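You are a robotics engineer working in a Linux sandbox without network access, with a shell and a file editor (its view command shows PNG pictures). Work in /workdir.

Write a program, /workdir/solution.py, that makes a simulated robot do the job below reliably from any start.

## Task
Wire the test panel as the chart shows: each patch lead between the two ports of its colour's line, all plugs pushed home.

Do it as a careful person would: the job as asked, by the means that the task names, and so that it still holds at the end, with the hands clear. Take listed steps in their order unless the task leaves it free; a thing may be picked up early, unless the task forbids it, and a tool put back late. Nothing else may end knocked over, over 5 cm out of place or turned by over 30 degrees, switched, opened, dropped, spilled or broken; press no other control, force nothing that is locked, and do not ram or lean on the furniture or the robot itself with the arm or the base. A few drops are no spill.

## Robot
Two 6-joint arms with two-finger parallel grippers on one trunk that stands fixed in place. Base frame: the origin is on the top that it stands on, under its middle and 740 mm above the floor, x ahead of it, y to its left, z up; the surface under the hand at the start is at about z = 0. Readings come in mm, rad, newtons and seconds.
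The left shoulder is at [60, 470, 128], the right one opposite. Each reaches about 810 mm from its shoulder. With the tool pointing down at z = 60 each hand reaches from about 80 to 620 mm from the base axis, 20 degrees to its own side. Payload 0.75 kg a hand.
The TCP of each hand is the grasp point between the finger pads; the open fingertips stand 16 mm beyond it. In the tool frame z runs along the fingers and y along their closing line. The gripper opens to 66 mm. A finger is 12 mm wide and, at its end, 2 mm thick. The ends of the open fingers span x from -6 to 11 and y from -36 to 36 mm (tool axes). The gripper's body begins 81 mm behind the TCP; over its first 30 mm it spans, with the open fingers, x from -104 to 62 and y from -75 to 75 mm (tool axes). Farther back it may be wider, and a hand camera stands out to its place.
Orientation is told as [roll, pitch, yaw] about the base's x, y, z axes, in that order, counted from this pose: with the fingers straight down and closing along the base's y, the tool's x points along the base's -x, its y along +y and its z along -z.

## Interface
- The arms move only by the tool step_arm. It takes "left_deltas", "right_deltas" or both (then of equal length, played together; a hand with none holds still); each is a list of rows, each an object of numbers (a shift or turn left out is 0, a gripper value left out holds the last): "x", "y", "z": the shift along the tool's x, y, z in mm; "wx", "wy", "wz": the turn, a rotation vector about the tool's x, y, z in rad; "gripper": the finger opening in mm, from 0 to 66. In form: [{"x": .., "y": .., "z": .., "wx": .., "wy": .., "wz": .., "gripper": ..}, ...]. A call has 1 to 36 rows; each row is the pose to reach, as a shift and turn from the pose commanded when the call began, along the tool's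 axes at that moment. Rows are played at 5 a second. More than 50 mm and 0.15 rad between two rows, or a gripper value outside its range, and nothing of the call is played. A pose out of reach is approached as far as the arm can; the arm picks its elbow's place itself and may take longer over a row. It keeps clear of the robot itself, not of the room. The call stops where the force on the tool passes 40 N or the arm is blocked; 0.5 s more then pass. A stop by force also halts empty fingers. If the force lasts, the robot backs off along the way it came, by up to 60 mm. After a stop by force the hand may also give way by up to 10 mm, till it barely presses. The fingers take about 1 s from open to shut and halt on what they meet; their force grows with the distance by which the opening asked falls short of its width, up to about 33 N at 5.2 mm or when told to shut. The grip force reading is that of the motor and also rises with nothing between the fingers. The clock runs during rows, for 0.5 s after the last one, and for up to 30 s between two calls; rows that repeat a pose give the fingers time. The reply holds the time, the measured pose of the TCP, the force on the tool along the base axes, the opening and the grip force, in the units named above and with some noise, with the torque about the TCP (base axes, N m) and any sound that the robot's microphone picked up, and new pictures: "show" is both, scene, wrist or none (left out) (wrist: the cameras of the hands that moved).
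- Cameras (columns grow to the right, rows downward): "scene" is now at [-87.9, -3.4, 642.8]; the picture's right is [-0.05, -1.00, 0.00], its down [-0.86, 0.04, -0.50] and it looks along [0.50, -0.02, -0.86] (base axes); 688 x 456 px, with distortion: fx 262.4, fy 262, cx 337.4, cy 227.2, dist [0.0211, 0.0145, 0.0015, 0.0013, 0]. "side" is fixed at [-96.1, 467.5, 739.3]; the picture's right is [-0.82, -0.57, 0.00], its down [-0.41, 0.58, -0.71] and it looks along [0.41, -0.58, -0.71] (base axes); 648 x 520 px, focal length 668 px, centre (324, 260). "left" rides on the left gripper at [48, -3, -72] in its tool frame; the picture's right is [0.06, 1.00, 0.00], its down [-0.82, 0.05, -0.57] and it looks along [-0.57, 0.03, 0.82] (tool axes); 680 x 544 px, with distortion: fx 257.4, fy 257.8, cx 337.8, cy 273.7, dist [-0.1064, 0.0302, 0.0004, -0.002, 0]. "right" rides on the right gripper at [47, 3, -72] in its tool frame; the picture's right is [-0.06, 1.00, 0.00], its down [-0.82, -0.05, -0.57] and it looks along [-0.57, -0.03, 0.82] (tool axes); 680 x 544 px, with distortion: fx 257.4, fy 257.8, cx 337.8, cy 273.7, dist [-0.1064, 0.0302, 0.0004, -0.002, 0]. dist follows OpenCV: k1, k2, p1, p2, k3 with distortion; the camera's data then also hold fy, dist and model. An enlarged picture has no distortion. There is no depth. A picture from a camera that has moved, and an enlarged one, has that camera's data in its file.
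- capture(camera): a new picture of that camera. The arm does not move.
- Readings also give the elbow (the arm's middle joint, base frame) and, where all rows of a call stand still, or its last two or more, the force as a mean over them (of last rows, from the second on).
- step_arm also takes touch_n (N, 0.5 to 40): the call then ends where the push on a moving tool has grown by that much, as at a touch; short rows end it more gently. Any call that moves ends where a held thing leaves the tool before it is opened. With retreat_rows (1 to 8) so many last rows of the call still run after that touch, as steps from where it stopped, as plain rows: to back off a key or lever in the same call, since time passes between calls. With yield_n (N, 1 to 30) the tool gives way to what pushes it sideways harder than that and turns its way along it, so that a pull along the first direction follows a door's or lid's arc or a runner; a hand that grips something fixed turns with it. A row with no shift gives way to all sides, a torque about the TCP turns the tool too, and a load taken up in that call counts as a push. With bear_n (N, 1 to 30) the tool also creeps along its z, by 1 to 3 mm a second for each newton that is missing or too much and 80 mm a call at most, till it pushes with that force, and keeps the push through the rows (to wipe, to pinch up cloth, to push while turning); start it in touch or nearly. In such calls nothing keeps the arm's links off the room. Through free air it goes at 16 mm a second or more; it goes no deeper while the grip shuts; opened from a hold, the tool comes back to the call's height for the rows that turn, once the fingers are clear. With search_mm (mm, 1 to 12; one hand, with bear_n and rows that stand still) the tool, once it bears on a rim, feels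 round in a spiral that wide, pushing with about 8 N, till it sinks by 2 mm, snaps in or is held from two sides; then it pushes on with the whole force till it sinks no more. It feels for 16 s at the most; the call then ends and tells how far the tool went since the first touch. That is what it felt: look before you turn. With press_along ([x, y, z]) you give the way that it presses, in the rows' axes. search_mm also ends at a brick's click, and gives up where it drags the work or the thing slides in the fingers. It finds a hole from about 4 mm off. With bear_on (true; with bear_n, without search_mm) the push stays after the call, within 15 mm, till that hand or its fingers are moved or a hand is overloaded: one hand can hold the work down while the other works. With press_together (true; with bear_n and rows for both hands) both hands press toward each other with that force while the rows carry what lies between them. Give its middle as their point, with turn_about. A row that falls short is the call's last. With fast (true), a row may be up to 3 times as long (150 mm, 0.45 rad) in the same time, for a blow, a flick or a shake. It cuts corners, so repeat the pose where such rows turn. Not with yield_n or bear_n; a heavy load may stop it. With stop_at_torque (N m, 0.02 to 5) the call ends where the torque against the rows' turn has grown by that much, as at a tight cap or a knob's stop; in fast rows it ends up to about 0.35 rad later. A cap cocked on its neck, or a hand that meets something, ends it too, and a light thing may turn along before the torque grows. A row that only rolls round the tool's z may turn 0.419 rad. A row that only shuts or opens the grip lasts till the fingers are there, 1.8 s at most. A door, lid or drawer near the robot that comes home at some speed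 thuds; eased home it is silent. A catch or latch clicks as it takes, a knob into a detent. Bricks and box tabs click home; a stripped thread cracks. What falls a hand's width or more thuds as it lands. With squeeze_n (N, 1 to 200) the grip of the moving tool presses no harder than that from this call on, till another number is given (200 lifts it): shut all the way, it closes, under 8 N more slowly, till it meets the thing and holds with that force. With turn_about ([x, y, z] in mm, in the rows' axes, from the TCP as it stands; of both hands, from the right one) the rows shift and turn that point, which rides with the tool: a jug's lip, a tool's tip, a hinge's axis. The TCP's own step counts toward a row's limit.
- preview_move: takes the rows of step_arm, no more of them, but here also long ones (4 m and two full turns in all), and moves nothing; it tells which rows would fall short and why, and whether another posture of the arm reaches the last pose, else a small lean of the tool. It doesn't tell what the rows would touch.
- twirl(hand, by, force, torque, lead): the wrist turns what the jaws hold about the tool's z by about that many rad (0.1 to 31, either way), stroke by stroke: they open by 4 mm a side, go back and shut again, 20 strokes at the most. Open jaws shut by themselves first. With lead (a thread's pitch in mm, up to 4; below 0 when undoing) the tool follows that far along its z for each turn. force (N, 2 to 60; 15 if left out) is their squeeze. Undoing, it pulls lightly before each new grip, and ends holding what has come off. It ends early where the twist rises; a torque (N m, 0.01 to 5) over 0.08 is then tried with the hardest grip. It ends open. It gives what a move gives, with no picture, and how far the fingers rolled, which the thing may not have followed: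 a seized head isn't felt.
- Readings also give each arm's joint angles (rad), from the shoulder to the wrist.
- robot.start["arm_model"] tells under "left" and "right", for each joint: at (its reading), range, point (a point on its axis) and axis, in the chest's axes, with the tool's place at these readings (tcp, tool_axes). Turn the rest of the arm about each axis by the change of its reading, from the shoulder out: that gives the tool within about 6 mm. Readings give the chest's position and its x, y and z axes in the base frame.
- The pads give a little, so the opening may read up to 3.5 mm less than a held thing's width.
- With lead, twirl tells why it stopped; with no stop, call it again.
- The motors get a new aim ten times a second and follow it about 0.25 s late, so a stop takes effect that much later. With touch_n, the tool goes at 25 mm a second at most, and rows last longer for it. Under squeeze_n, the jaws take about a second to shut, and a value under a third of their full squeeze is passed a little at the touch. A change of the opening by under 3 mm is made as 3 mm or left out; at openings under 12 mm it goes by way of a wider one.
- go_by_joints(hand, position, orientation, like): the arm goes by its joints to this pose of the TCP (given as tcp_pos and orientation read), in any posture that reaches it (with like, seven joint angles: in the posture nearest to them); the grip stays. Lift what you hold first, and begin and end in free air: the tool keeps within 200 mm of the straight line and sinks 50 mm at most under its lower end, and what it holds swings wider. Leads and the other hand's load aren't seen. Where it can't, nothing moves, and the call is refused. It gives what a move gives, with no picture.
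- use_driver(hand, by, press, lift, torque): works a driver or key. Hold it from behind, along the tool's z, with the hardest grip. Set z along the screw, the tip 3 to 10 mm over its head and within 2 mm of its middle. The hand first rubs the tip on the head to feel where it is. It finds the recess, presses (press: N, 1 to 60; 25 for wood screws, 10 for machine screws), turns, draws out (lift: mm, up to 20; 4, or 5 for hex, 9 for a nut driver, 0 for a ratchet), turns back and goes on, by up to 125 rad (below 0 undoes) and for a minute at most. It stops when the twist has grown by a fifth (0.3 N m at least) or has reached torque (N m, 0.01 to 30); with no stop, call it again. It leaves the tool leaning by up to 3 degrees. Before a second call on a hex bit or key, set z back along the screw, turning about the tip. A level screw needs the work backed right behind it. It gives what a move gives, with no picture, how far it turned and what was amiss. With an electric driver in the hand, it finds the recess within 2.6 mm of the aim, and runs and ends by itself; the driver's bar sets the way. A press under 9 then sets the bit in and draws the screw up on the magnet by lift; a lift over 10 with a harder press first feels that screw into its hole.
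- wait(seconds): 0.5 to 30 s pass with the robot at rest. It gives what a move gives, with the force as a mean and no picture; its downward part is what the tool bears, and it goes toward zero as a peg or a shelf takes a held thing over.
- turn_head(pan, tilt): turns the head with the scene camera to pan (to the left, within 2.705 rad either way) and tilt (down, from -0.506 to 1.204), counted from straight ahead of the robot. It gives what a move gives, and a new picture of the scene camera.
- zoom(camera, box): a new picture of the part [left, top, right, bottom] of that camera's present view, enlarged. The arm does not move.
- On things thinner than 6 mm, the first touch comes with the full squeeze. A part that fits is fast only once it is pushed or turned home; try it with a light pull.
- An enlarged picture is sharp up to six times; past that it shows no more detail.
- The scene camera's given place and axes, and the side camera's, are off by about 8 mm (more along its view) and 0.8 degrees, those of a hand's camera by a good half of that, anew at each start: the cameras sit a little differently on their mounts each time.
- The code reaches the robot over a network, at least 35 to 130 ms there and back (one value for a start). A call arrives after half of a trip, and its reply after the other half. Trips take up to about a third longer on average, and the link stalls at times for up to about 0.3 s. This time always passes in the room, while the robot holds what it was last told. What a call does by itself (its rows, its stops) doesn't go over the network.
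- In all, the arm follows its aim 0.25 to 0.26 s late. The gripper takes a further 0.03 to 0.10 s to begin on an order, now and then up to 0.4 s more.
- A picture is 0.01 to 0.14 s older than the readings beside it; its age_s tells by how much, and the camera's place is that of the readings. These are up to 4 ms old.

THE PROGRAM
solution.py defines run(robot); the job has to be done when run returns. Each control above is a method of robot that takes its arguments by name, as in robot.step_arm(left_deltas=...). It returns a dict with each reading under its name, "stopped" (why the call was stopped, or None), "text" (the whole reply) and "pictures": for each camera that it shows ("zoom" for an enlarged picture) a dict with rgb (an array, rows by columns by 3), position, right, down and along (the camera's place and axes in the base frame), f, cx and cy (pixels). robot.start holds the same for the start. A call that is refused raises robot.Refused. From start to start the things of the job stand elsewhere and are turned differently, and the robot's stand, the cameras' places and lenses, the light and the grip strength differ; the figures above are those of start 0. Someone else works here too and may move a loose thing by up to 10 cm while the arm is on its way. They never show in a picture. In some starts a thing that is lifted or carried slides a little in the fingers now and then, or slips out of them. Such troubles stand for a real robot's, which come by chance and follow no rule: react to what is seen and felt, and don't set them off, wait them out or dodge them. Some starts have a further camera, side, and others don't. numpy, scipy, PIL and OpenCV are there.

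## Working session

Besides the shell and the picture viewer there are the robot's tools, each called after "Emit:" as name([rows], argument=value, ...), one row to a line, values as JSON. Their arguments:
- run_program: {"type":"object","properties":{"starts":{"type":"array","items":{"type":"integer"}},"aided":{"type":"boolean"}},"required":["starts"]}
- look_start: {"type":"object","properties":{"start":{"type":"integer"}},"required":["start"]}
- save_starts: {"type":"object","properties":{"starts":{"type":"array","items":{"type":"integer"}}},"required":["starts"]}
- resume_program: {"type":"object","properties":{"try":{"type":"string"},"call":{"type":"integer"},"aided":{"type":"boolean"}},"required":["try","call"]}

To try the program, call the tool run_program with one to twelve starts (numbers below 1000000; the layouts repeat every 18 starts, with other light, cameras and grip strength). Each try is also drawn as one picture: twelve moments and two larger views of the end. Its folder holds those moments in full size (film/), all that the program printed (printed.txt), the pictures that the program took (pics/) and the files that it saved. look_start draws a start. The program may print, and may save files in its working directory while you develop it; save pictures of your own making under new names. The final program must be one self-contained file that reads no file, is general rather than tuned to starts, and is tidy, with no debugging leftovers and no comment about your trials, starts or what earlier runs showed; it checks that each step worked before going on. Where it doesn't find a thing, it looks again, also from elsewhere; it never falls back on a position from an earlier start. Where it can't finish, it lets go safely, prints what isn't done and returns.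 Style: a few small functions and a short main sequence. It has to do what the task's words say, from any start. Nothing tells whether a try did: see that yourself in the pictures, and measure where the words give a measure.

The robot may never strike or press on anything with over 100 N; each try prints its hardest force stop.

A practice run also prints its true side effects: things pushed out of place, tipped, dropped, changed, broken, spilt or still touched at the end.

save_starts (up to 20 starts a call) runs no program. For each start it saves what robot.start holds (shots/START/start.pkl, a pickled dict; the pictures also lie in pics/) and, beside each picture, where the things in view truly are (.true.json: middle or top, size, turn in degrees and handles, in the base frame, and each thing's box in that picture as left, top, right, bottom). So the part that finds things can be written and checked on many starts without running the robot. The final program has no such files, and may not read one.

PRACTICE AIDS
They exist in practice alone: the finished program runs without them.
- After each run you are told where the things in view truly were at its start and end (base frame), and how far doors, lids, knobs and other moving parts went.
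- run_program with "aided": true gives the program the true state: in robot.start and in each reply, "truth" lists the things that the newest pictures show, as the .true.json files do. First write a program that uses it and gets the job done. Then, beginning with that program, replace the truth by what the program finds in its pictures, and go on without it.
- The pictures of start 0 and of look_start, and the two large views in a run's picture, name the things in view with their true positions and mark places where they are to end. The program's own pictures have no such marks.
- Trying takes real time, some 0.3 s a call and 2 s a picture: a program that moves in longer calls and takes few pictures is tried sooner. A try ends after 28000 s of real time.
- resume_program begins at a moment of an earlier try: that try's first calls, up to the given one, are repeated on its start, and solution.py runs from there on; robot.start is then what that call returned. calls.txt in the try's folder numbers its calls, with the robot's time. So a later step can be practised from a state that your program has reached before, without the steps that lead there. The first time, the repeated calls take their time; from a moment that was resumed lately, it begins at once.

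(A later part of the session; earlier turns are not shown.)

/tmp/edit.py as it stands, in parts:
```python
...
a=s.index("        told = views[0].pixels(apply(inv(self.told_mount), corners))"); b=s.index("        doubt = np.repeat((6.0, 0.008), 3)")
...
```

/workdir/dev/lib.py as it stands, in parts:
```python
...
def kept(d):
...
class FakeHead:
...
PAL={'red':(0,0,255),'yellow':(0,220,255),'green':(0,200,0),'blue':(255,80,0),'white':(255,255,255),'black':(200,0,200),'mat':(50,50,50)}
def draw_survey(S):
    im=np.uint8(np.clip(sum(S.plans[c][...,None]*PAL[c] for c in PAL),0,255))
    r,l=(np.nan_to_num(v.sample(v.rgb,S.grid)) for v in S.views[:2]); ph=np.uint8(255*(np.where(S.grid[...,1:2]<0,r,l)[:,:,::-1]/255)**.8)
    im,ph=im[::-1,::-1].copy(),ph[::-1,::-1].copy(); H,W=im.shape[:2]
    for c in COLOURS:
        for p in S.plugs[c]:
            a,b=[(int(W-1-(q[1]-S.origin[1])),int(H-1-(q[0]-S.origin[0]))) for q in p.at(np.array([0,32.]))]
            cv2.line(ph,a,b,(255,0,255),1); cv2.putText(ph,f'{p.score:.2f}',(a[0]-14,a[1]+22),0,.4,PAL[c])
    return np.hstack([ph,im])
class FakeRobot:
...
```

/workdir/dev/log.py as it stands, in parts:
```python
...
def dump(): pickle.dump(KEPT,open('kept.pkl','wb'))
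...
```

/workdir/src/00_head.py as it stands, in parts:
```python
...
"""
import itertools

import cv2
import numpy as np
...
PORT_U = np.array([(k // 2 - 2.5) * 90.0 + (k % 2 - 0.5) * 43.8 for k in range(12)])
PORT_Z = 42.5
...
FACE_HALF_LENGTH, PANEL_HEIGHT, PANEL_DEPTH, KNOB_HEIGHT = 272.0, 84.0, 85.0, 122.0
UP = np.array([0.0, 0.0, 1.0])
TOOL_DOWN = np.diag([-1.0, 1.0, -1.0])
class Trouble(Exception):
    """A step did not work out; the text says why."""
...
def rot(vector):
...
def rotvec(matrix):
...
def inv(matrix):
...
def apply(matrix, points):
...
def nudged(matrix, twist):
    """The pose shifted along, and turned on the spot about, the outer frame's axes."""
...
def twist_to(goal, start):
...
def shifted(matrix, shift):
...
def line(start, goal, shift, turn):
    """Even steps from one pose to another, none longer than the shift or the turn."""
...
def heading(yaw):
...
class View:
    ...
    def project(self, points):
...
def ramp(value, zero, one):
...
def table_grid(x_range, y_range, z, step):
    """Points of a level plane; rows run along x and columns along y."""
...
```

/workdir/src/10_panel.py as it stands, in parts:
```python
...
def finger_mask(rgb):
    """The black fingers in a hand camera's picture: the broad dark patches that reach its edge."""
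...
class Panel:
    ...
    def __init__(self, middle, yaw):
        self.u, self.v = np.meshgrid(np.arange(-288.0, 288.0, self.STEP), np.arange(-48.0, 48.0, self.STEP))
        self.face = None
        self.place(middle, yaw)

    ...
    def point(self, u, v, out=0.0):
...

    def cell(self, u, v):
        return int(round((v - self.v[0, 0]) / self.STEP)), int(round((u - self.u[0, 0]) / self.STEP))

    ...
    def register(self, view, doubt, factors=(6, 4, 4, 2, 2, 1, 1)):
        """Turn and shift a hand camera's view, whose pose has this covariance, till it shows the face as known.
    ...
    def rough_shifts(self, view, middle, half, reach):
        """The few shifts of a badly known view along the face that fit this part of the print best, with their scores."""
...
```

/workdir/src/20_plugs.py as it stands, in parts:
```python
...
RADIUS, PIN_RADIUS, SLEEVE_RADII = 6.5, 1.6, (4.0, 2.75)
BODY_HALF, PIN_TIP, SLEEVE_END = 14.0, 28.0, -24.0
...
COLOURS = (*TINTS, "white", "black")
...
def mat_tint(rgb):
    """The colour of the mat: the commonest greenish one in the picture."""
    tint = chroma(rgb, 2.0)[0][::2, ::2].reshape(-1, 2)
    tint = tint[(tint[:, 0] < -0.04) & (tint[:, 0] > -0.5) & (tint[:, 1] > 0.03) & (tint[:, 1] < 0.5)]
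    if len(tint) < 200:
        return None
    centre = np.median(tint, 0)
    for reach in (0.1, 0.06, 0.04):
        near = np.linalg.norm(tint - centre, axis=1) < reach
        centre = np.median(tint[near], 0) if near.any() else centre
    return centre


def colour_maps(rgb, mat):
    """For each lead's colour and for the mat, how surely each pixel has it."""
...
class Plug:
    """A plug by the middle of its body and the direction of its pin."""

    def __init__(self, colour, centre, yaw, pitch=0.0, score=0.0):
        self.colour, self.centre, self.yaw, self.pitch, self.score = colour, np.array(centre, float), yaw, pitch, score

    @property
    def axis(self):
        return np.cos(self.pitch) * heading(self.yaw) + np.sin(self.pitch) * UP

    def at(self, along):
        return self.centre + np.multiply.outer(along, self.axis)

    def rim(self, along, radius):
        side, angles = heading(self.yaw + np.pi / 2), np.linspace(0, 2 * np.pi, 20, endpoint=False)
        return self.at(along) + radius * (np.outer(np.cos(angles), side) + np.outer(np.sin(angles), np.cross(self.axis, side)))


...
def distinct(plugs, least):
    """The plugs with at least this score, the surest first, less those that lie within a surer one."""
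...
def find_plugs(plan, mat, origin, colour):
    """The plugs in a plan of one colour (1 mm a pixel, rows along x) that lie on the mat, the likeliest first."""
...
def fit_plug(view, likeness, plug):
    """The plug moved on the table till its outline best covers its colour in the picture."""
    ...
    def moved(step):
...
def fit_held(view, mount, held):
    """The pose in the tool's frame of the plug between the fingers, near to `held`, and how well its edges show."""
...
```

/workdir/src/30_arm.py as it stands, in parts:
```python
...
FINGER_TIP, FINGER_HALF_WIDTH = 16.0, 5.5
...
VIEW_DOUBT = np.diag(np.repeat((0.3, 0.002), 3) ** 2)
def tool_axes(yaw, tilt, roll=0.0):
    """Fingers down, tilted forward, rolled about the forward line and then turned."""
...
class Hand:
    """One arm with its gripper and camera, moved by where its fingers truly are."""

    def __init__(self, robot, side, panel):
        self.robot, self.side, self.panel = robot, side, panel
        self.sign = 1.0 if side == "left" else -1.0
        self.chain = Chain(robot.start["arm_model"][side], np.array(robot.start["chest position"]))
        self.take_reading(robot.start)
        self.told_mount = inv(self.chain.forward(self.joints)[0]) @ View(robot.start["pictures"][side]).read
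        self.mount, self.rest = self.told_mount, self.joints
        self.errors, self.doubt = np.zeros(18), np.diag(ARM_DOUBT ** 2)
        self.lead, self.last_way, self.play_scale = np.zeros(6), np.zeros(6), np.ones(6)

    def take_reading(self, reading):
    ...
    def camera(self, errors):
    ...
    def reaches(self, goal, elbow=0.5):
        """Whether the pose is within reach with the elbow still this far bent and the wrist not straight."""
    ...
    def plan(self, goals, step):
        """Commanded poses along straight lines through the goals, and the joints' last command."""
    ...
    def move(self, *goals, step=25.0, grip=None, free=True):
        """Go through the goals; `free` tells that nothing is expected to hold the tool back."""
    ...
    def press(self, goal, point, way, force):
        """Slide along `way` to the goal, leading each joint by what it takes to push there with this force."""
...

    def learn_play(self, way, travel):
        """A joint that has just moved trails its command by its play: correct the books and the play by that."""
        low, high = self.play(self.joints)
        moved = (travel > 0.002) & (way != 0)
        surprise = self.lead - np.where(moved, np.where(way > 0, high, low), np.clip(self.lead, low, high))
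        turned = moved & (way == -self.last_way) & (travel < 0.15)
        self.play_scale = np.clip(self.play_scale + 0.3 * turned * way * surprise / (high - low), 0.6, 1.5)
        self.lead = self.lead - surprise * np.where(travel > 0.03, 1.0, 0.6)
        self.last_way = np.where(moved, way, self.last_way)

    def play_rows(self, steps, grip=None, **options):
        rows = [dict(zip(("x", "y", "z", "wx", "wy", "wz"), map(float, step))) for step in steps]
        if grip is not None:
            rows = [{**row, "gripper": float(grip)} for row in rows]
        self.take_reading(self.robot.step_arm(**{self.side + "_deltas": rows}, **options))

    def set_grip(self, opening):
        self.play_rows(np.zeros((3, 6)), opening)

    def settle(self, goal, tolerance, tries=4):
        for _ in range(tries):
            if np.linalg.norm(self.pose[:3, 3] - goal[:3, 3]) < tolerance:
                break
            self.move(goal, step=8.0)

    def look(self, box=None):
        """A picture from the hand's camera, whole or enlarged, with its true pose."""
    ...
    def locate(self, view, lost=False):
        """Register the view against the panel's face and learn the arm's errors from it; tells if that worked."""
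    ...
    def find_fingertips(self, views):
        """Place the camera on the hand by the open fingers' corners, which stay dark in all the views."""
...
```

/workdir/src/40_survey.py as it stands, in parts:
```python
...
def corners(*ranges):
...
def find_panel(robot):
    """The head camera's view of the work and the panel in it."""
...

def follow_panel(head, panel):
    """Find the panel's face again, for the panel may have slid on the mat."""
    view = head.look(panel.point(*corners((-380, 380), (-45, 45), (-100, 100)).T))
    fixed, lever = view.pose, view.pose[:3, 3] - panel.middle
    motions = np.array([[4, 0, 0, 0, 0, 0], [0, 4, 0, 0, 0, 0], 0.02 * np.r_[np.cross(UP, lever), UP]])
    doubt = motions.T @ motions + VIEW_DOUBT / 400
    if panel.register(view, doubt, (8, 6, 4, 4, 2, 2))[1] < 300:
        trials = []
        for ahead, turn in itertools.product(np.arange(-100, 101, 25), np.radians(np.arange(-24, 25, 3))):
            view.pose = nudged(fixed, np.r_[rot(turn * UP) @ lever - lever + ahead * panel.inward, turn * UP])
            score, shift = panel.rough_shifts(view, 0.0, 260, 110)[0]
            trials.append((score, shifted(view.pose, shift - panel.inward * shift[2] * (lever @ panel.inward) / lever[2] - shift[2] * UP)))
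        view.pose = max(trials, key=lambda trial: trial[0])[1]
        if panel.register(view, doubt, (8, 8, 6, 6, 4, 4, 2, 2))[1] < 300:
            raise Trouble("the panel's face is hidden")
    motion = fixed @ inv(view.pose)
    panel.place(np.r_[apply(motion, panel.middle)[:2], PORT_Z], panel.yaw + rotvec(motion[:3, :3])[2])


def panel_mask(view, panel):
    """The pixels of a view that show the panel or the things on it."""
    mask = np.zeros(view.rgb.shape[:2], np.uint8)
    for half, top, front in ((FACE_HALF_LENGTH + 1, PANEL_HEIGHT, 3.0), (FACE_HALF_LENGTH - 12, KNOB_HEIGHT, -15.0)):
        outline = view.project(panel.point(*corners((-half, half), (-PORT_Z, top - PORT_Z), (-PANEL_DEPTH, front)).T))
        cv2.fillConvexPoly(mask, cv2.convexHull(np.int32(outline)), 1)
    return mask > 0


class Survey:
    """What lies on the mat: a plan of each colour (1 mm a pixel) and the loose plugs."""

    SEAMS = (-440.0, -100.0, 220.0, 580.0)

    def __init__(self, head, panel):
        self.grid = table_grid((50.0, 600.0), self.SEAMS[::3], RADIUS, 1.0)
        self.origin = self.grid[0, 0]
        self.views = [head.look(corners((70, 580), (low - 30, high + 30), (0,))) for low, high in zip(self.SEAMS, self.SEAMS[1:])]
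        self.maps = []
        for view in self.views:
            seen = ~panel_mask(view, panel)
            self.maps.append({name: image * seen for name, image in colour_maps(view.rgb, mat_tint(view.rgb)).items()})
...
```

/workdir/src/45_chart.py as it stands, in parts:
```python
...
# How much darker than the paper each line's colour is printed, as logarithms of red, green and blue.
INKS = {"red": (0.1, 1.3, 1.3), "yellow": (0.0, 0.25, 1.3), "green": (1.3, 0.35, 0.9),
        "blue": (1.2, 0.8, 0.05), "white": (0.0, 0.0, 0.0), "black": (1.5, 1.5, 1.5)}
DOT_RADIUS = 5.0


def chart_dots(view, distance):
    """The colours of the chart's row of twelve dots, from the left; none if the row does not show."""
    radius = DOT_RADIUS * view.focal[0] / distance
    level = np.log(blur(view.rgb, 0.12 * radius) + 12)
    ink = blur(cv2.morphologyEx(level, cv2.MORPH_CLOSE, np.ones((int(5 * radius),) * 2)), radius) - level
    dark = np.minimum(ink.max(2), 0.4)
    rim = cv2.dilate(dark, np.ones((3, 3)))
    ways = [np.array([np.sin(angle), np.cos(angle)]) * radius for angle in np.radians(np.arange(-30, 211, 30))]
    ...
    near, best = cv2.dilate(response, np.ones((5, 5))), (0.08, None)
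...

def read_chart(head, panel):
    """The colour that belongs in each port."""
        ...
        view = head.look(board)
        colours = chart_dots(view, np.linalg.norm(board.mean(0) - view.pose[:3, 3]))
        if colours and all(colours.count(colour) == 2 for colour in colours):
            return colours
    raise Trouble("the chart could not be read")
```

View /workdir/view/a.png

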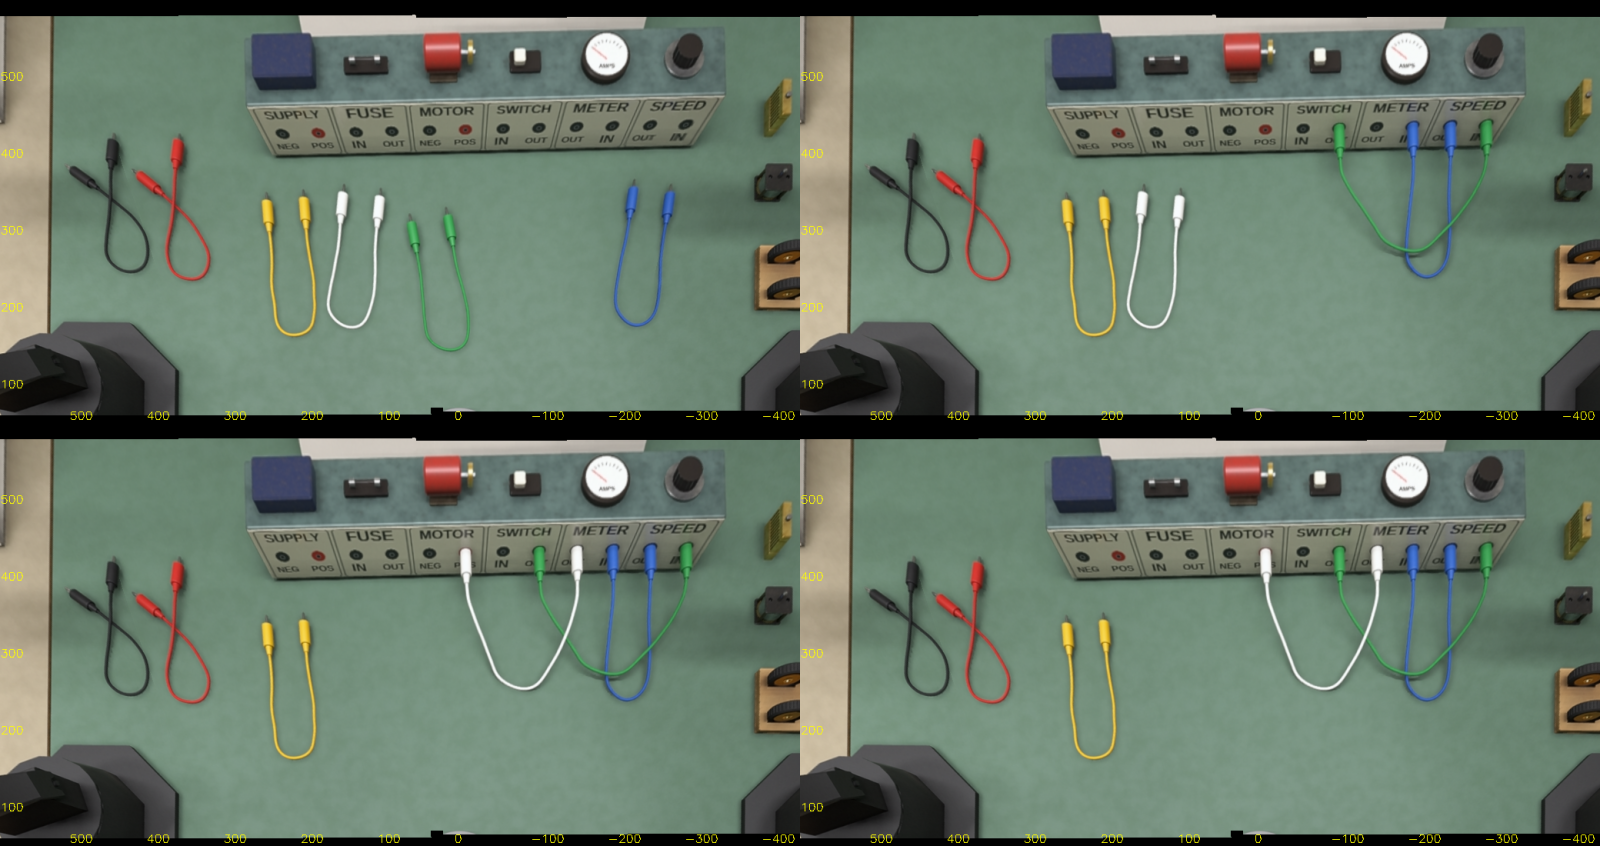

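```bash
cd /workdir && python3 - <<'EOF'
import re
def sub(f,a,b,n=1):
    s=open(f).read(); assert a in s,(f,a); open(f,'w').write(s.replace(a,b,n))
# chart
f='src/45_chart.py'
sub(f,'''INKS = {"red": (0.1, 1.3, 1.3), "yellow": (0.0, 0.25, 1.3), "green": (1.3, 0.35, 0.9),
        "blue": (1.2, 0.8, 0.05), "white": (0.0, 0.0, 0.0), "black": (1.5, 1.5, 1.5)}
DOT_RADIUS = 5.0
''','''INKS = {"red": (0.24, 1.32, 1.35), "yellow": (0.07, 0.26, 1.5), "green": (1.25, 0.46, 0.98),
        "blue": (1.3, 0.85, 0.25), "white": (0.0, 0.0, 0.0), "black": (1.4, 1.4, 1.35)}
''')
sub(f,'''def chart_dots(view, distance):
    """The colours of the chart's row of twelve dots, from the left; none if the row does not show."""
    radius = DOT_RADIUS * view.focal[0] / distance
''','''def chart_dots(view, radius):
    """The colours of the chart's row of twelve dots of this radius (pixels), from the left; none if it does not show."""
''')
sub(f,'''        colours = chart_dots(view, np.linalg.norm(board.mean(0) - view.pose[:3, 3]))
        if colours and all(colours.count(colour) == 2 for colour in colours):
            return colours
''','''        for radius in (5.8, 5.2, 6.4):
            colours = chart_dots(view, radius * view.focal[0] / np.linalg.norm(board.mean(0) - view.pose[:3, 3]))
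            if colours and all(colours.count(colour) == 2 for colour in colours):
                return colours
''')
# panel
f='src/10_panel.py'
sub(f,'''        self.face = None
''','''        self.face, self.agreeing, self.plugged = None, np.inf, set()
''')
sub(f,'''    def cell(self, u, v):''','''    def distance(self, points):
        """How near the points come to the panel, the things on its top and the plugs in it."""
        boxes = [((-FACE_HALF_LENGTH, -PORT_Z, -PANEL_DEPTH), (FACE_HALF_LENGTH, PANEL_HEIGHT - PORT_Z, 0)),
                 ((12 - FACE_HALF_LENGTH, 0, -PANEL_DEPTH), (FACE_HALF_LENGTH - 12, KNOB_HEIGHT - PORT_Z, -15))]
        boxes += [((PORT_U[port] - RADIUS, -RADIUS, 0), (PORT_U[port] + RADIUS, RADIUS, 42)) for port in self.plugged]
        local = self.local(points)
        return min(np.linalg.norm(local - np.clip(local, low, high), axis=-1).min() for low, high in boxes)

    def cell(self, u, v):''')
# arm
f='src/30_arm.py'
sub(f,'''    def __init__(self, robot, side, panel):
        self.robot, self.side, self.panel = robot, side, panel
''','''    def __init__(self, robot, side):
        self.robot, self.side, self.panel, self.held = robot, side, None, None
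''')
sub(f,'''        self.take_reading(self.robot.step_arm(**{self.side + "_deltas": rows}, **options))

    def set_grip(self, opening):
        self.play_rows(np.zeros((3, 6)), opening)

    def settle(self, goal, tolerance, tries=4):
        for _ in range(tries):
            if np.linalg.norm(self.pose[:3, 3] - goal[:3, 3]) < tolerance:
                break
            self.move(goal, step=8.0)
''','''        try:
            self.take_reading(self.robot.step_arm(**{self.side + "_deltas": rows}))
        except self.robot.Refused as refusal:
            raise Trouble(f"the {self.side} hand's move was refused: {refusal}") from refusal

    def set_grip(self, opening):
        """Open or shut the fingers and wait till they stand still."""
        for _ in range(4):
            before = self.width
            self.play_rows(np.zeros((3, 6)), opening)
            if abs(self.width - before) < 0.5 or abs(self.width - opening) < 1.5:
                break
''')
sub(f,'def play_rows(self, steps, grip=None, **options):','def play_rows(self, steps, grip=None):')
s=open('src/40_survey.py').read()
s=s[:s.index('def follow_panel')]+'''def follow_panel(head, panel):
    """Find the panel's face again, for the panel may have slid on the mat or been moved."""
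    view = head.look(panel.point(*corners((-380, 380), (-45, 45), (-100, 100)).T))
    fixed, lever = view.pose, view.pose[:3, 3] - panel.middle
    motions = np.array([[4, 0, 0, 0, 0, 0], [0, 4, 0, 0, 0, 0], 0.02 * np.r_[np.cross(UP, lever), UP]])
    doubt = motions.T @ motions + VIEW_DOUBT / 400
    agreeing, found = panel.register(view, doubt, (8, 6, 4, 4, 2, 2))[1], view.pose
    if agreeing < 0.8 * min(panel.agreeing, 400):
        trials = []
        for ahead, turn in itertools.product(np.arange(-100, 101, 25), np.radians(np.arange(-24, 25, 3))):
            view.pose = nudged(fixed, np.r_[rot(turn * UP) @ lever - lever + ahead * panel.inward, turn * UP])
            score, shift = panel.rough_shifts(view, 0.0, 260, 110)[0]
            trials.append((score, shifted(view.pose, shift - panel.inward * shift[2] * (lever @ panel.inward) / lever[2] - shift[2] * UP)))
        for _, view.pose in sorted(trials, key=lambda trial: -trial[0])[:3]:
            count = panel.register(view, doubt, (8, 8, 6, 6, 4, 4, 2, 2))[1]
            if count > agreeing:
                agreeing, found = count, view.pose
    if agreeing < 100:
        raise Trouble("the panel's face is hidden")
    motion, panel.agreeing = fixed @ inv(found), agreeing
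    panel.place(np.r_[apply(motion, panel.middle)[:2], PORT_Z], panel.yaw + rotvec(motion[:3, :3])[2])


def panel_mask(view, panel):
    """The pixels of a view that show the panel, the things on it or the plugs in it."""
    mask = np.zeros(view.rgb.shape[:2], np.uint8)
    for half, low, high, front in ((FACE_HALF_LENGTH + 1, 0, PANEL_HEIGHT, 3), (FACE_HALF_LENGTH - 12, 0, KNOB_HEIGHT, -15),
                                   (PORT_U[-1] + RADIUS, PORT_Z - RADIUS, PORT_Z + RADIUS, 2 * BODY_HALF)):
        box = panel.point(*corners(np.linspace(-half, half, 40), (low - PORT_Z, high - PORT_Z), (-PANEL_DEPTH, front)).T)
        outline = view.project(box[apply(inv(view.pose), box)[:, 2] > 20])
        if len(outline):
            cv2.fillConvexPoly(mask, cv2.convexHull(np.int32(outline)), 1)
    return mask > 0


class Survey:
    """What the views show on the mat: a plan of each colour (1 mm a pixel) and the loose plugs."""

    GRID = table_grid((50.0, 600.0), (-440.0, 630.0), RADIUS, 1.0)

    def __init__(self, views, hidden):
        self.views, self.maps, margins, plans = views, [], [], []
        for view, mask in zip(views, hidden):
            self.maps.append({name: image * ~mask for name, image in colour_maps(view.rgb, mat_tint(view.rgb)).items()})
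            pixels = np.float32(view.project(self.GRID))
            margins.append(np.minimum(pixels, view.rgb.shape[1::-1] - pixels).min(2))
            plans.append([cv2.remap(np.float32(image), pixels, None, cv2.INTER_LINEAR) for image in self.maps[-1].values()])
        self.best = np.argmax(margins, 0)
        self.plans = dict(zip(self.maps[0], np.choose(self.best, plans)))
        self.leads = np.max([self.plans[colour] for colour in COLOURS], 0)

    def cells(self, points):
        cells = np.rint(np.asarray(points)[..., :2] - self.GRID[0, 0, :2]).astype(int)
        return tuple(np.moveaxis(np.clip(cells, 0, np.array(self.GRID.shape[:2]) - 1), -1, 0))

    def share(self, plan, plug, along, aside):
        """The plan's mean over the points so far along the plug and to either side of it."""
        across = np.outer(np.r_[aside, np.negative(aside)], heading(plug.yaw + np.pi / 2))
        return plan[self.cells(plug.at(np.asarray(along, float))[:, None] + across)].mean()

    def plugs(self, colour):
        """The plugs of a colour, the surest first; one without a cord is less sure."""
        mask = np.uint8(self.plans[colour] > 0.5)
        thin = mask > cv2.dilate(cv2.morphologyEx(mask, cv2.MORPH_OPEN, np.ones((7, 7))), np.ones((7, 7)))
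        parts = cv2.connectedComponents(cv2.dilate(mask, np.ones((9, 9))))[1]
        plugs = []
        for rough in find_plugs(self.plans[colour], self.plans["mat"], self.GRID[0, 0], colour)[:4]:
            which = self.best[self.cells(rough.centre)]
            plug = fit_plug(self.views[which], self.maps[which][colour], rough)
            cord = np.sum(thin & (parts == parts[self.cells(plug.centre)]))
            plug.score = (plug.score + rough.score) / 2 - 0.2 * ramp(cord, 200, 30)
            plugs.append(plug)
        return distinct(plugs, 0.6)

    def left_edge(self):
        """The y at which the mat ends to the left of the panel."""
        (near, far), _ = self.cells([(300, 0), (480, 0)])
        return self.GRID[0, np.flatnonzero(self.plans["mat"][near:far].mean(0) > 0.5).max(initial=0), 1]


def head_survey(head, panel):
    seams = (-440, -90, 250, 630)
    views = [head.look(corners((70, 580), (low - 30, high + 30), (0,))) for low, high in zip(seams, seams[1:])]
    return Survey(views, [panel_mask(view, panel) for view in views])
'''
open('src/40_survey.py','w').write(s)
f='src/20_plugs.py'
sub(f,'''    if len(tint) < 200:
        return None
''','''    if len(tint) < 200:
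        raise Trouble("the mat is not in view")
''')
sub(f,'''    def __init__(self, colour, centre, yaw, pitch=0.0, score=0.0):
        self.colour, self.centre, self.yaw, self.pitch, self.score = colour, np.array(centre, float), yaw, pitch, score

    @property
    def axis(self):
        return np.cos(self.pitch) * heading(self.yaw) + np.sin(self.pitch) * UP

    def at(self, along):
        return self.centre + np.multiply.outer(along, self.axis)

    def rim(self, along, radius):
        side, angles = heading(self.yaw + np.pi / 2), np.linspace(0, 2 * np.pi, 20, endpoint=False)
        return self.at(along) + radius * (np.outer(np.cos(angles), side) + np.outer(np.sin(angles), np.cross(self.axis, side)))
''','''    def __init__(self, colour, centre, yaw, score=0.0):
        self.colour, self.centre, self.yaw, self.score = colour, np.array(centre, float), yaw, score

    @property
    def pose(self):
        return pose(rot(self.yaw * UP), self.centre)

    def at(self, along):
        return self.centre + np.multiply.outer(along, heading(self.yaw))

    def rim(self, along, radius):
        angles = np.linspace(0, 2 * np.pi, 20, endpoint=False)
        return self.at(along) + radius * (np.outer(np.cos(angles), heading(self.yaw + np.pi / 2)) + np.outer(np.sin(angles), UP))
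''')
sub(f,'"""A plug by the middle of its body and the direction of its pin."""','"""A level plug by the middle of its body and the direction of its pin."""')
EOF
cat > src/50_skills.py <<'EOF'


# ---------------------------------------------------------------- moving about

OPENING = 24.0


def parked(hand):
    return pose(tool_axes(0.0, 0.0), (310.0, 550.0, 270.0) if hand.sign > 0 else (300.0, -400.0, 260.0))


def gripper_points():
    """Points on the outside of the open fingers, the gripper's body and its camera, in the tool's frame."""
    half = OPENING / 2
    sections = np.array([(-FINGER_HALF_WIDTH, FINGER_HALF_WIDTH, half + 2, FINGER_TIP), (-9, 13, half + 14, -8), (-14, 22, half + 27, -35),
                         (-16, 22, half + 30, -70), (-36, 26, 76, -81), (-104, 62, 25, -81), (-104, 62, 25, -120)])
    cuts = np.vstack([np.linspace(first, second, 5) for first, second in zip(sections, sections[1:])])
    return np.vstack([corners(np.linspace(front, back, 4), np.linspace(-side, side, 5), (z,)) for front, back, side, z in cuts])


GRIPPER = gripper_points()


def fits(hand, tool, elbow=0.5):
    """Whether the hand reaches the pose and is clear of the panel there."""
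    return hand.panel.distance(apply(tool, GRIPPER)) > 3 and hand.reaches(tool, elbow)


def travel(hand, goal, **options):
    """Up, across and down again, the crossing as high as the arm reaches."""
    def raised(end):
        heights = (shifted(end, max(height - end[2, 3], 0.0) * UP) for height in (150.0, 120.0, 95.0))
        return next(filter(hand.reaches, heights), end)

    hand.move(raised(hand.pose), raised(goal), goal, step=35.0, **options)


def let_go(hand):
    """Open the fingers and draw them up off whatever was between them."""
    if hand.width < OPENING - 2:
        hand.set_grip(OPENING)
    hand.held, across = None, hand.pose[:3, 1]
    if hand.pose[2, 3] < 90:
        hand.move(shifted(hand.pose, 42 * (UP - across[2] * across) + 8 * hand.pose[:3, 0]), step=10.0, free=False)


def go_home(hand):
    """Take the empty hand out of the way and out of the head camera's view."""
    if np.linalg.norm(twist_to(parked(hand), hand.pose)) < 25:
        return
    try:
        let_go(hand)
        travel(hand, parked(hand))
    except Trouble:
        rise = hand.pose[:3, :3].T @ (UP - 0.3 * heading(0.0)) * max(130 - hand.pose[2, 3], 0.0)
        hand.play_rows(np.outer(np.arange(1, 9) / 8, np.r_[rise, 0, 0, 0]))
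        hand.swing_to(parked(hand))


def calibrate(hand):
    """Learn the arm's errors from views of the panel's face, and the camera's place from the fingertips."""
    views, lost = [], True
    for aside, out, height, yaw, tilt, roll in ((130, 80, 170, 0, 40, 0), (200, 90, 120, -30, 30, 0), (0, 80, 110, 0, 30, -20),
                                                (120, 130, 110, 30, 20, 0), (200, 100, 120, 0, 15, 0)):
        turn = tool_axes(hand.panel.yaw + hand.sign * np.radians(yaw), np.radians(tilt), hand.sign * np.radians(roll))
        hand.move(pose(turn, (hand.panel.middle[0] - out, hand.sign * aside, height)), step=35.0, grip=66.0)
        lost = not hand.locate(hand.look(), lost) and lost
        views.append(hand.look([198, 130, 478, 320]))
    if lost:
        raise Trouble(f"the {hand.side} hand's camera does not find the panel")
    hand.find_fingertips(views)


def hand_survey(hand, x, y):
    """The mat around a place as the hand's camera shows it from above."""
    travel(hand, pose(tool_axes(0.0, 0.0), (x, y, 130.0)), grip=66.0)
    view = hand.look()
    hand.locate(view)
    return Survey([view], [finger_mask(view.rgb) | panel_mask(view, hand.panel)])


# ---------------------------------------------------------------- handling a plug

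HELD_BOX = [268, 150, 408, 310]
TIP = np.array([PIN_TIP, 0.0, 0.0])

# A way to hold a lying plug: the fingers' tilt, whether the hand faces its cord, and the place along its body.
Grip = namedtuple("Grip", "tilt turn along")
PLAIN_GRIP = Grip(np.radians(20), 0.0, -2.0)
GRIPS = [Grip(np.radians(tilt), turn, along) for tilt in (20, 28, 10, 0, -15, -30) for turn in (0.0, np.pi) for along in (-2.0, 2.0, -7.0)]


def grasp_pose(plug, grip):
    """The tool's pose that holds a lying plug, the fingertips down on the mat."""
    axes = tool_axes(plug.yaw + grip.turn, grip.tilt)
    depth = FINGER_TIP - (RADIUS - FINGER_HALF_WIDTH * abs(np.sin(grip.tilt))) / np.cos(grip.tilt)
    return pose(axes, plug.at(grip.along) - depth * axes[:, 2])


def held_by(grip):
    """The plug's pose in the tool's frame."""
    plug = Plug(None, (0.0, 0.0, RADIUS), 0.0)
    return inv(grasp_pose(plug, grip)) @ plug.pose


def can_grasp(hand, tool, elbow=0.5):
    """Whether the hand can come straight down to this pose."""
    return all(fits(hand, shifted(tool, height * UP), elbow) for height in (0.0, 30.0, 60.0))


def holding(held, place, yaw, roll=0.0):
    """The tool's pose that has its plug level at this place, rolled about the plug's own axis."""
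    return pose(rot(yaw * UP) @ rot((roll, 0, 0)), place) @ inv(held)


def sight(hand, plug):
    """The plug as the hand's camera finds it now."""
    view = hand.look()
    hand.locate(view)
    view.pose = hand.camera(hand.errors)
    found = fit_plug(view, colour_maps(view.rgb, mat_tint(view.rgb))[plug.colour], plug)
    if found.score < 0.7 or np.linalg.norm(found.centre - plug.centre) > 8:
        raise Trouble(f"the {plug.colour} plug is no longer where it was seen")
    return found


def shut_on(hand, held):
    hand.set_grip(0.0)
    if not has_plug(hand):
        raise Trouble(f"the {hand.side} hand shut on {hand.width:.1f} mm, which is not a plug's body")
    hand.held = held


def has_plug(hand):
    return -2.5 < hand.width - 2 * RADIUS < 0


def take(hand, plug, grip):
    """Pick a lying plug up between the fingertips."""
    travel(hand, shifted(grasp_pose(plug, grip), 60 * UP), grip=OPENING)
    plug = sight(hand, plug)
    hand.move(shifted(grasp_pose(plug, grip), 26 * UP), step=12.0)
    plug = sight(hand, plug)
    for height, step in ((16, 6.0), (7, 6.0), (-1, 4.0)):
        hand.move(shifted(grasp_pose(plug, grip), height * UP), step=step, free=height > 0)
    shut_on(hand, pose(held_by(grip)[:3, :3], apply(inv(hand.pose), plug.centre) * (1, 0, 1)))
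    hand.move(shifted(hand.pose, 50 * UP), step=12.0)
    if not has_plug(hand):
        raise Trouble(f"the {plug.colour} plug slipped out of the fingers")


def check_hold(hand, trust=1.0):
    """See how the plug sits in the fingers; a small change is believed only by this share."""
    held, score = fit_held(hand.look(HELD_BOX), hand.mount, hand.held)
    if score < 0.2 or not has_plug(hand):
        raise Trouble(f"the plug has slipped in the {hand.side} hand")
    change = twist_to(held, hand.held)
    small = np.linalg.norm(apply(held, TIP) - apply(hand.held, TIP)) < 1.5 and np.linalg.norm(change[3:]) < 0.05
    hand.held = nudged(hand.held, change * (trust if small else 1.0))


def carry(hand, *goals):
    """Take the held plug through the goals, first back from the panel if that is in the way."""
    start = hand.pose
    if min(hand.panel.distance(apply(part, np.vstack([GRIPPER, apply(hand.held, TIP)]))) for part in line(start, goals[0], 15.0, 0.2)) < 15:
        back = max(100 - hand.panel.local(start[:3, 3])[2], 0.0) * -hand.panel.inward + max(85 - start[2, 3], 0.0) * UP
        goals = (next(filter(hand.reaches, (shifted(start, back), shifted(start, back / 2))), start), *goals)
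    hand.move(*goals, step=20.0)


def lay(hand, spot):
    """Put the held plug down on the mat."""
    carry(hand, shifted(holding(hand.held, spot.centre, spot.yaw), 45 * UP))
    hand.move(shifted(holding(hand.held, spot.centre, spot.yaw), 2 * UP), step=8.0, free=False)
    let_go(hand)


def hang_over(hand, spot):
    """Lift the whole lead clear of the others by the held plug and lower it in a loop behind the spot."""
    def high(*place):
        options = (holding(hand.held, place, 0.0, -hand.sign * roll) for roll in np.radians((0, 20, 30, 40, 50)))
        return next(filter(hand.reaches, options), holding(hand.held, place, 0.0))

    (x, y, _), start = spot.centre, hand.pose[1, 3]
    carry(hand, high(300, start, 200), high(300, start, 350))
    hand.move(high(x - 70, y + 45, 350), high(x + 60, y + 45, 350), step=20.0)
    for place in ((x + 60, y + 45, 310), (x, y + 45, 265), (x - 70, y + 45, 170), (x - 70, y, 120)):
        hand.move(high(*place), step=15.0)


# ---------------------------------------------------------------- plugging in

PIN_LENGTH = PIN_TIP - BODY_HALF
AIMS = ((0, 0), (0, 0), (0, 1.2), (0, -1.2), (1.2, 0), (-1.2, 0))


def port_pose(panel, held, port, roll, out, aim=(0, 0)):
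    """The tool's pose that has the pin's tip this far in front of a port."""
    return holding(held, panel.point(PORT_U[port] + aim[0], aim[1], out + PIN_TIP), panel.yaw, roll)


def port_roll(hand, held, port, most=30):
    """The least lean towards the hand's own side with which it gets its plug into the port, or None."""
    for roll in -hand.sign * np.radians(np.arange(0, most + 1, 10)):
        if all(fits(hand, port_pose(hand.panel, held, port, roll, out), 0.8) for out in (-PIN_LENGTH, 15, 45)):
            return roll
    return None


def tip_out(hand):
    """How far the held pin's tip is in front of the panel's face."""
    return hand.panel.local(apply(hand.pose @ hand.held, TIP))[2]


def line_up(hand, port, roll, aim):
    """Glide up to the port, minding by the hand's camera where the port and the pin are."""
    for out in (22, 12, 8, 5, 2):
        hand.move(port_pose(hand.panel, hand.held, port, roll, out, aim), step=6.0)
        if not hand.locate(hand.look()) and out > 10:
            raise Trouble("the panel's face is not where it was")
        if out in (22, 8):
            check_hold(hand, 0.5)


def push(hand, port, roll, aim):
    """Push the pin in, no harder than it takes; tells whether it snapped home."""
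    panel, force, snapped = hand.panel, 0.0, False
    for _ in range(30):
        out = tip_out(hand)
        hand.press(port_pose(panel, hand.held, port, roll, out - 2, aim), panel.port(port), panel.inward, force)
        stuck = out - tip_out(hand) < 0.7
        if stuck and (snapped or force >= (12 if out > -3 else 21)):
            break
        snapped = snapped or "heard: snap" in hand.reading["text"]
        force += 3.0 * stuck
    hand.press(hand.pose, panel.port(port), panel.inward, -2.0)
    return snapped


def plug_in(hand, port):
    """Bring the held plug to a port, push it home and let go."""
    check_hold(hand)
    panel, roll = hand.panel, port_roll(hand, hand.held, port, 40)
    if roll is None:
        raise Trouble(f"the plug sits too crookedly in the {hand.side} hand")
    approach = [shifted(port_pose(panel, hand.held, port, roll, out), rise * UP) for out, rise in ((90, 30), (70, 30), (50, 30), (40, 10))]
    carry(hand, next(filter(hand.reaches, approach), approach[-1]))
    if not hand.locate(hand.look()):
        raise Trouble("the panel's face is not where it was")
    hand.move(approach[-1], step=12.0)
    for aim in AIMS:
        line_up(hand, port, roll, aim)
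        if push(hand, port, roll, aim):
            panel.plugged.add(port)
            return let_go(hand)
        draw_out(hand)
    raise Trouble(f"the plug does not go into port {port + 1}")


def draw_out(hand):
    """Back the held plug away from the panel's face."""
    hand.move(shifted(hand.pose, (tip_out(hand) - 30) * hand.panel.inward), step=4.0, free=False)
EOF
cat > src/60_job.py <<'EOF'


# ---------------------------------------------------------------- the job

TRIES = 6
CORD_REACH = 250.0
LANE_WIDTH = 85.0


class Job:
    """The hands, the panel, its chart and what was last seen on the mat."""

    def __init__(self, hands, head, panel):
        self.hands, self.head, self.panel = hands, head, panel
        self.chart, self.survey, self.tried = read_chart(head, panel), None, []

    def attempt(self, step, *arguments):
        """Do a step, and after trouble clear up and do it again; tells whether it was done."""
        for _ in range(TRIES):
            try:
                follow_panel(self.head, self.panel)
                step(*arguments)
                return True
            except Trouble as trouble:
                print(f"{step.__name__}: {trouble}")
            finally:
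                for hand in self.hands:
                    self.put_down(hand)
                    go_home(hand)
        return False

    def put_down(self, hand):
        """Lay a plug that is still in the hand back on the mat."""
        if hand.held is not None and has_plug(hand):
            try:
                if hand.panel.distance(apply(hand.pose @ hand.held, [TIP])) < 15:
                    draw_out(hand)
                lay(hand, self.free_spot(hand, self.hands))
            except Trouble as trouble:
                print(f"put_down: {trouble}")

    def ports(self, colour):
        return [port for port, wanted in enumerate(self.chart) if wanted == colour]

    def loose_plugs(self, colour):
        """The plugs of a colour that lie on the mat, as the head's camera or else a hand's finds them."""
        count = len(set(self.ports(colour)) - self.panel.plugged)
        self.survey = head_survey(self.head, self.panel)
        found = self.survey.plugs(colour)
        for hand, x, y in itertools.product(self.hands, (self.panel.middle[0] - 70, 230.0), (60.0, 200.0, 340.0, 480.0)):
            if found and found[0].score > 0.78:
                break
            if hand.reaches(pose(tool_axes(0.0, 0.0), (x, hand.sign * y, 130.0))) and hand.sign * y > -400:
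                found = distinct(found + hand_survey(hand, x, hand.sign * y).plugs(colour), 0.6)
                go_home(hand)
        if not found:
            raise Trouble(f"no loose {colour} plug is to be seen")
        return [plug for plug in found[:count] if plug.score > min(0.78, found[0].score - 0.05)]

    def grip_cost(self, plug, grip):
        """Bad are an unsure plug, cords where the fingers go, an odd grip and whatever was tried before."""
        tool = grasp_pose(plug, grip)
        cords = self.survey.share(self.survey.leads, plug, grip.along + np.arange(-7, 8), np.arange(10, 16))
        oddness = 0.2 * abs(grip.tilt - PLAIN_GRIP.tilt) + 0.03 * grip.turn + 0.01 * abs(grip.along - PLAIN_GRIP.along)
        tried = sum(0.3 / (1 + np.sum((tool[:3, 3] - place) ** 2) / 16) for place in self.tried)
        return 1 - plug.score + 1.5 * cords + oddness + tried

    def free_spot(self, hand, takers):
        """A clear place nearby for the held plug, where one of the takers can grasp it well."""
        anchors = [self.panel.port(port) for port in self.ports(self.colour) if port in self.panel.plugged]
        here = (hand.pose @ hand.held)[:3, 3]

        def cost(spot):
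            crowd = self.survey.share(1 - self.survey.plans["mat"], spot, np.arange(-30, 31, 2), np.arange(1, 22, 2))
            taut = sum(max(np.linalg.norm(spot.centre - anchor) - CORD_REACH, 0.0) for anchor in anchors)
            return 3 * crowd + (np.linalg.norm(spot.centre - here) + 10 * taut) / 400 + 0.3 * abs(spot.yaw - self.panel.yaw)

        spots = [Plug(self.colour, self.panel.point(u, RADIUS - PORT_Z, out), self.panel.yaw + turn)
                 for u in range(-510, 301, 15) for out in (85, 105, 130, 160) for turn in (0.0, -0.5, 0.5, -1.0, 1.0)]
        for spot in sorted(spots, key=cost):
            if (can_grasp(hand, holding(hand.held, spot.centre, spot.yaw))
                    and any(can_grasp(taker, grasp_pose(spot, PLAIN_GRIP), 0.8) for taker in takers)):
                return spot
        raise Trouble(f"there is no place to lay the {self.colour} plug")

    def fetch(self, colour, side, suits):
        """Get a plug of the colour, by choice the one on this side (+1 is left), into a hand with a hold that suits.

        A plug that cannot be taken so is first laid where it can.  Returns the hand.
        """
        good = {(hand, grip) for hand in self.hands for grip in GRIPS if grip.turn == 0 and grip.tilt > 0.1 and suits(hand, held_by(grip))}
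        self.colour = colour
        for _ in range(3):
            options = sorted(itertools.product(self.hands, self.loose_plugs(colour), GRIPS), key=lambda option: (
                self.grip_cost(*option[1:]) + 0.35 * (option[::2] not in good) - 0.2 * np.tanh(0) - side * option[1].centre[1] / 400))
            hand, plug, grip = next((option for option in options if can_grasp(option[0], grasp_pose(*option[1:]))), (None,) * 3)
            if hand is None:
                raise Trouble(f"the {colour} plug lies where no hand can take it")
            self.tried.append(grasp_pose(plug, grip)[:3, 3])
            take(hand, plug, grip)
            if (hand, grip) in good:
                return hand
            lay(hand, self.free_spot(hand, [taker for taker in self.hands if (taker, PLAIN_GRIP) in good]))
            go_home(hand)
        raise Trouble(f"the {colour} plug did not come within reach")

    def set_aside(self, colour, y):
        """Lay a whole lead out of the way, to the left of the panel."""
        if all(plug.centre[1] > y - LANE_WIDTH for plug in self.loose_plugs(colour)):
            return
        hand, spot = self.fetch(colour, 1, lambda hand, held: hand.sign > 0), Plug(colour, (400.0, y, RADIUS), 0.0)
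        hang_over(hand, spot)
        lay(hand, spot)

    def wire(self, port):
        plug_in(self.fetch(self.chart[port], -1, lambda hand, held: port_roll(hand, held, port) is not None), port)

    def clear_the_way(self, order):
        """Set aside each lead that lies to the right of one that is wired before it."""
        survey, limit, blocking = head_survey(self.head, self.panel), -np.inf, []
        for colour in order:
            places = [plug.centre[1] for plug in survey.plugs(colour)[:2] if plug.score > 0.78]
            if places and np.mean(places) < limit:
                blocking.append(colour)
            limit = max(limit, self.panel.port(self.ports(colour)[0])[1], *places[:1])
        for lane, colour in enumerate(blocking):
            self.attempt(self.set_aside, colour, min(survey.left_edge(), 600.0) - LANE_WIDTH * (len(blocking) - lane))


def wire_panel(robot, hands):
    """Wire the leads from right to left, so that no cord comes to lie on a plug that is still to be taken."""
    for hand in hands:
        hand.move(parked(hand), step=35.0)
    job = Job(hands, *find_panel(robot))
    for hand in hands:
        hand.panel = job.panel
        if not job.attempt(calibrate, hand):
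            raise Trouble(f"the {hand.side} hand could not be set up")
    order = list(dict.fromkeys(job.chart))[::-1]
    job.attempt(job.clear_the_way, order)
    ports = [port for colour in order for port in job.ports(colour)[::-1]]
    for port in ports:
        job.attempt(job.wire, port)
    return [f"port {port + 1} ({job.chart[port]})" for port in ports if port not in job.panel.plugged]


def run(robot):
    hands = [Hand(robot, side) for side in ("left", "right")]
    try:
        missing = wire_panel(robot, hands)
        print("Not done: " + ", ".join(missing) if missing else "All twelve plugs are home.")
    except Trouble as trouble:
        print(f"Not done: {trouble}")
EOF
python3 - <<'EOF'
def sub(f,a,b,n=1):
    s=open(f).read(); assert a in s,(f,a); open(f,'w').write(s.replace(a,b,n))
sub('/workdir/src/00_head.py','import itertools\n','import itertools\nfrom collections import namedtuple\n')
sub('/workdir/src/60_job.py',' - 0.2 * np.tanh(0)','')
sub('/workdir/src/30_arm.py','''    def learn_play(self''','''    def swing_to(self, goal):
        """Go by the joints, where a straight line does not lead."""
        angles = Rotation.from_matrix(goal[:3, :3] @ TOOL_DOWN).as_euler("xyz")
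        try:
            self.take_reading(self.robot.go_by_joints(hand=self.side, position=goal[:3, 3].tolist(), orientation=angles.tolist()))
        except self.robot.Refused as refusal:
            print(f"the {self.side} hand cannot go back: {refusal}")
        self.lead = np.zeros(6)

    def learn_play(self''')
EOF
cat > dev/trace.py <<'EOF'


import pickle, time, builtins, traceback, functools
np.set_printoptions(precision=1,suppress=True,linewidth=220)
_LOG=open('log.txt','w'); KEPT=[]; _T={'n':0,'t':0,'pic':0,'bad':0}
def log(*a): builtins.print('[%d %ds p%d]'%(_T['n'],_T['t'],_T['pic']),*a,file=_LOG,flush=True)
def print(*a):
    log('PRINT',*a); _T['bad']+=1
    if _T['bad']<6 or str(a[0])[:3] in('All','Not'): builtins.print(str(a[0])[:130])
def keep(tag,view,**extra):
    d=dict(view.__dict__); d['rgb']=cv2.imencode('.jpg',view.rgb,[1,97,cv2.IMWRITE_JPEG_SAMPLING_FACTOR,cv2.IMWRITE_JPEG_SAMPLING_FACTOR_444])[1]; KEPT.append((tag,d,dict(extra,n=_T['n'])))
def tw(a,b): return twist_to(a,b)*[1,1,1,57.3,57.3,57.3]
def pl(p): return '%s(%.0f,%.0f,%.0f|%.2f)'%(p.colour,*p.centre[:2],np.degrees(p.yaw),p.score)
class _Spy:
    def __init__(s,r): s._r=r; s.start=r.start; s.Refused=r.Refused
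    def __getattr__(s,k):
        f=getattr(s._r,k)
        def g(**kw):
            _T['n']+=1; r=f(**kw); _T['t']=r.get('time_s',_T['t']); _T['pic']+=bool(r.get('pictures'))
            h=[l for l in r.get('text','').split('\n') if 'heard' in l]
            if r.get('stopped') or (h and 'snap' not in h[0]): log('   !!',r.get('stopped'),h)
            return r
        return g
def _wrap(owner,name,before=None,after=None):
    f=owner[name] if isinstance(owner,dict) else getattr(owner,name)
    @functools.wraps(f)
    def g(*a,**k):
        s=before(*a,**k) if before else None
        r=f(*a,**k)
        if after: after(r,s,*a,**k)
        return r
    owner.__setitem__(name,g) if isinstance(owner,dict) else setattr(owner,name,g)
G=globals()
def _pitch(h): return np.degrees(np.arctan2(-h[2,0],-h[0,0]))
_wrap(G,'find_panel',after=lambda r,s,robot:(log('panel',r[1].middle,np.degrees(r[1].yaw)),KEPT.append(('panel',dict(middle=r[1].middle,yaw=r[1].yaw,face=r[1].face),{}))))
_wrap(G,'read_chart',after=lambda r,s,*a:log('chart',r))
_wrap(G,'follow_panel',after=lambda r,s,h,p:log('follow',p.middle[:2],round(np.degrees(p.yaw),2),p.agreeing))
_wrap(G,'calibrate',after=lambda r,s,h:log('calibrated',h.side,h.errors[:3],np.degrees(h.errors[6:12]),tw(h.mount,h.told_mount)))
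_wrap(G,'head_survey',after=lambda r,s,h,p:[keep('survey',v,middle=p.middle,yaw=p.yaw,plugged=set(p.plugged)) for v in r.views])
_wrap(G,'hand_survey',after=lambda r,s,h,x,y:(log('hand survey',h.side,x,y),keep('handsurvey',r.views[0])))
_wrap(Survey,'plugs',after=lambda r,s,S,c:log('  seen',*map(pl,r)))
_wrap(Job,'wire',before=lambda j,p:log('== WIRE',p,j.chart[p]))
_wrap(Job,'set_aside',before=lambda j,*a:log('== ASIDE',*a))
_wrap(G,'take',before=lambda h,p,g:log('  take',h.side,pl(p),np.degrees(g[:2]),g.along),after=lambda r,s,h,p,g:log('   width',h.width,h.held[:3,3]))
_wrap(G,'sight',after=lambda r,s,h,p:log('   sight',pl(r),'moved %.1f'%np.linalg.norm(r.centre-p.centre)))
_wrap(G,'lay',before=lambda h,s:log('  lay',h.side,pl(s)))
_wrap(G,'fit_held',after=lambda r,s,v,m,h:(log('   held',r[0][:3,3],'pitch %.1f score %.2f'%(_pitch(r[0]),r[1]),'tip moved',apply(r[0],TIP)-apply(h,TIP)),keep('held',v,mount=m,before=h,held=r[0],score=r[1])))
_wrap(G,'line_up',before=lambda h,port,roll,aim:log('  line up',port,round(np.degrees(roll)),aim))
def _tip(h,port): return h.panel.local(apply(h.pose@h.held,TIP))-[PORT_U[port],0,0]
_P=[]
_wrap(Hand,'press',after=lambda r,s,h,g,p,w,f:_P.append('%g:%.1f%s'%(f,tip_out(h),'*'*('snap' in h.reading['text']))))
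_wrap(G,'push',before=lambda h,port,*a:(_P.clear(),log('   tip',_tip(h,port))),after=lambda r,s,h,port,*a:log('   push',r,' '.join(_P),_tip(h,port)))
_R=[]
_wrap(Panel,'register',after=lambda r,s,*a,**k:_R.append(r[1]))
def _loc(r,s,h,v,lost=False):
    d=tw(v.pose,s)
    if not r or np.linalg.norm(d[:3])>2.5 or h.held is not None and _R[-1]<120: log('    locate',r,_R[-1],d)
_wrap(Hand,'locate',before=lambda h,v,lost=False:v.pose,after=_loc)
_run=run
def run(robot):
    t=time.time()
    try: _run(_Spy(robot))
    except Exception: log(traceback.format_exc()); raise
    finally: log('END real',round(time.time()-t),'cpu',round(time.process_time())); pickle.dump(KEPT,open('kept.pkl','wb'))
EOF
sed -i 's/def draw_survey/def _old_draw/' dev/lib.py
cat > /tmp/c.py <<'EOF'
import sys; sys.path.insert(0,'dev'); from lib import *
K=kept('runs/016_start15')
V=[v for t,v,e in K if t=='survey']; P=[v for t,v,e in K if t=='panel'][0]; P.place(np.array([403.6,-28.1,42.5]),np.radians(1.36))
t=time.time(); S=head_survey(FakeHead(V[:3]),P); print(time.time()-t,S.left_edge())
for c in COLOURS: print(c,[(p.centre[:2].round(),round(p.score,2)) for p in S.plugs(c)])
print(time.time()-t)
R=FakeRobot(15); H=[Hand(R,s) for s in ('left','right')]
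for h in H: h.panel=P
for done in (set(),set(range(12))):
  for h in H:
    out=[]
    for port in range(12):
        P.plugged=done-{port}; r=port_roll(h,held_by(PLAIN_GRIP),port,40); out.append(None if r is None else round(np.degrees(r)))
    print(h.side,out)
print(time.time()-t)
EOF
python3 /tmp/c.py && dev/build.sh dev/trace.py
```

```text
0.41323304176330566 531.0
red [(array([314., -67.]), np.float64(0.97)), (array([314., -19.]), np.float64(0.97))]
yellow [(array([321., 251.]), np.float64(0.97)), (array([325., 203.]), np.float64(0.97))]
green [(array([303.,  15.]), np.float64(0.98)), (array([294.,  62.]), np.float64(0.98))]
blue [(array([ 332., -269.]), np.float64(0.99)), (array([ 339., -222.]), np.float64(0.98))]
white [(array([328., 107.]), np.float64(0.97)), (array([333., 155.]), np.float64(0.96))]
black [(array([ 301., -154.]), np.float64(0.98)), (array([ 298., -106.]), np.float64(0.94)), (array([ 279., -429.]), np.float64(0.75))]
1.0535190105438232
left [0, 0, 0, 0, 0, 0, -10, -20, None, None, None, None]
right [None, None, None, 20, 0, 0, 0, 0, 0, 0, 0, 0]
left [0, 0, 0, 0, 0, 0, -10, -20, None, None, None, None]
right [None, None, None, 20, 0, 0, 0, 0, 0, 0, 0, 0]
1.3741474151611328
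```

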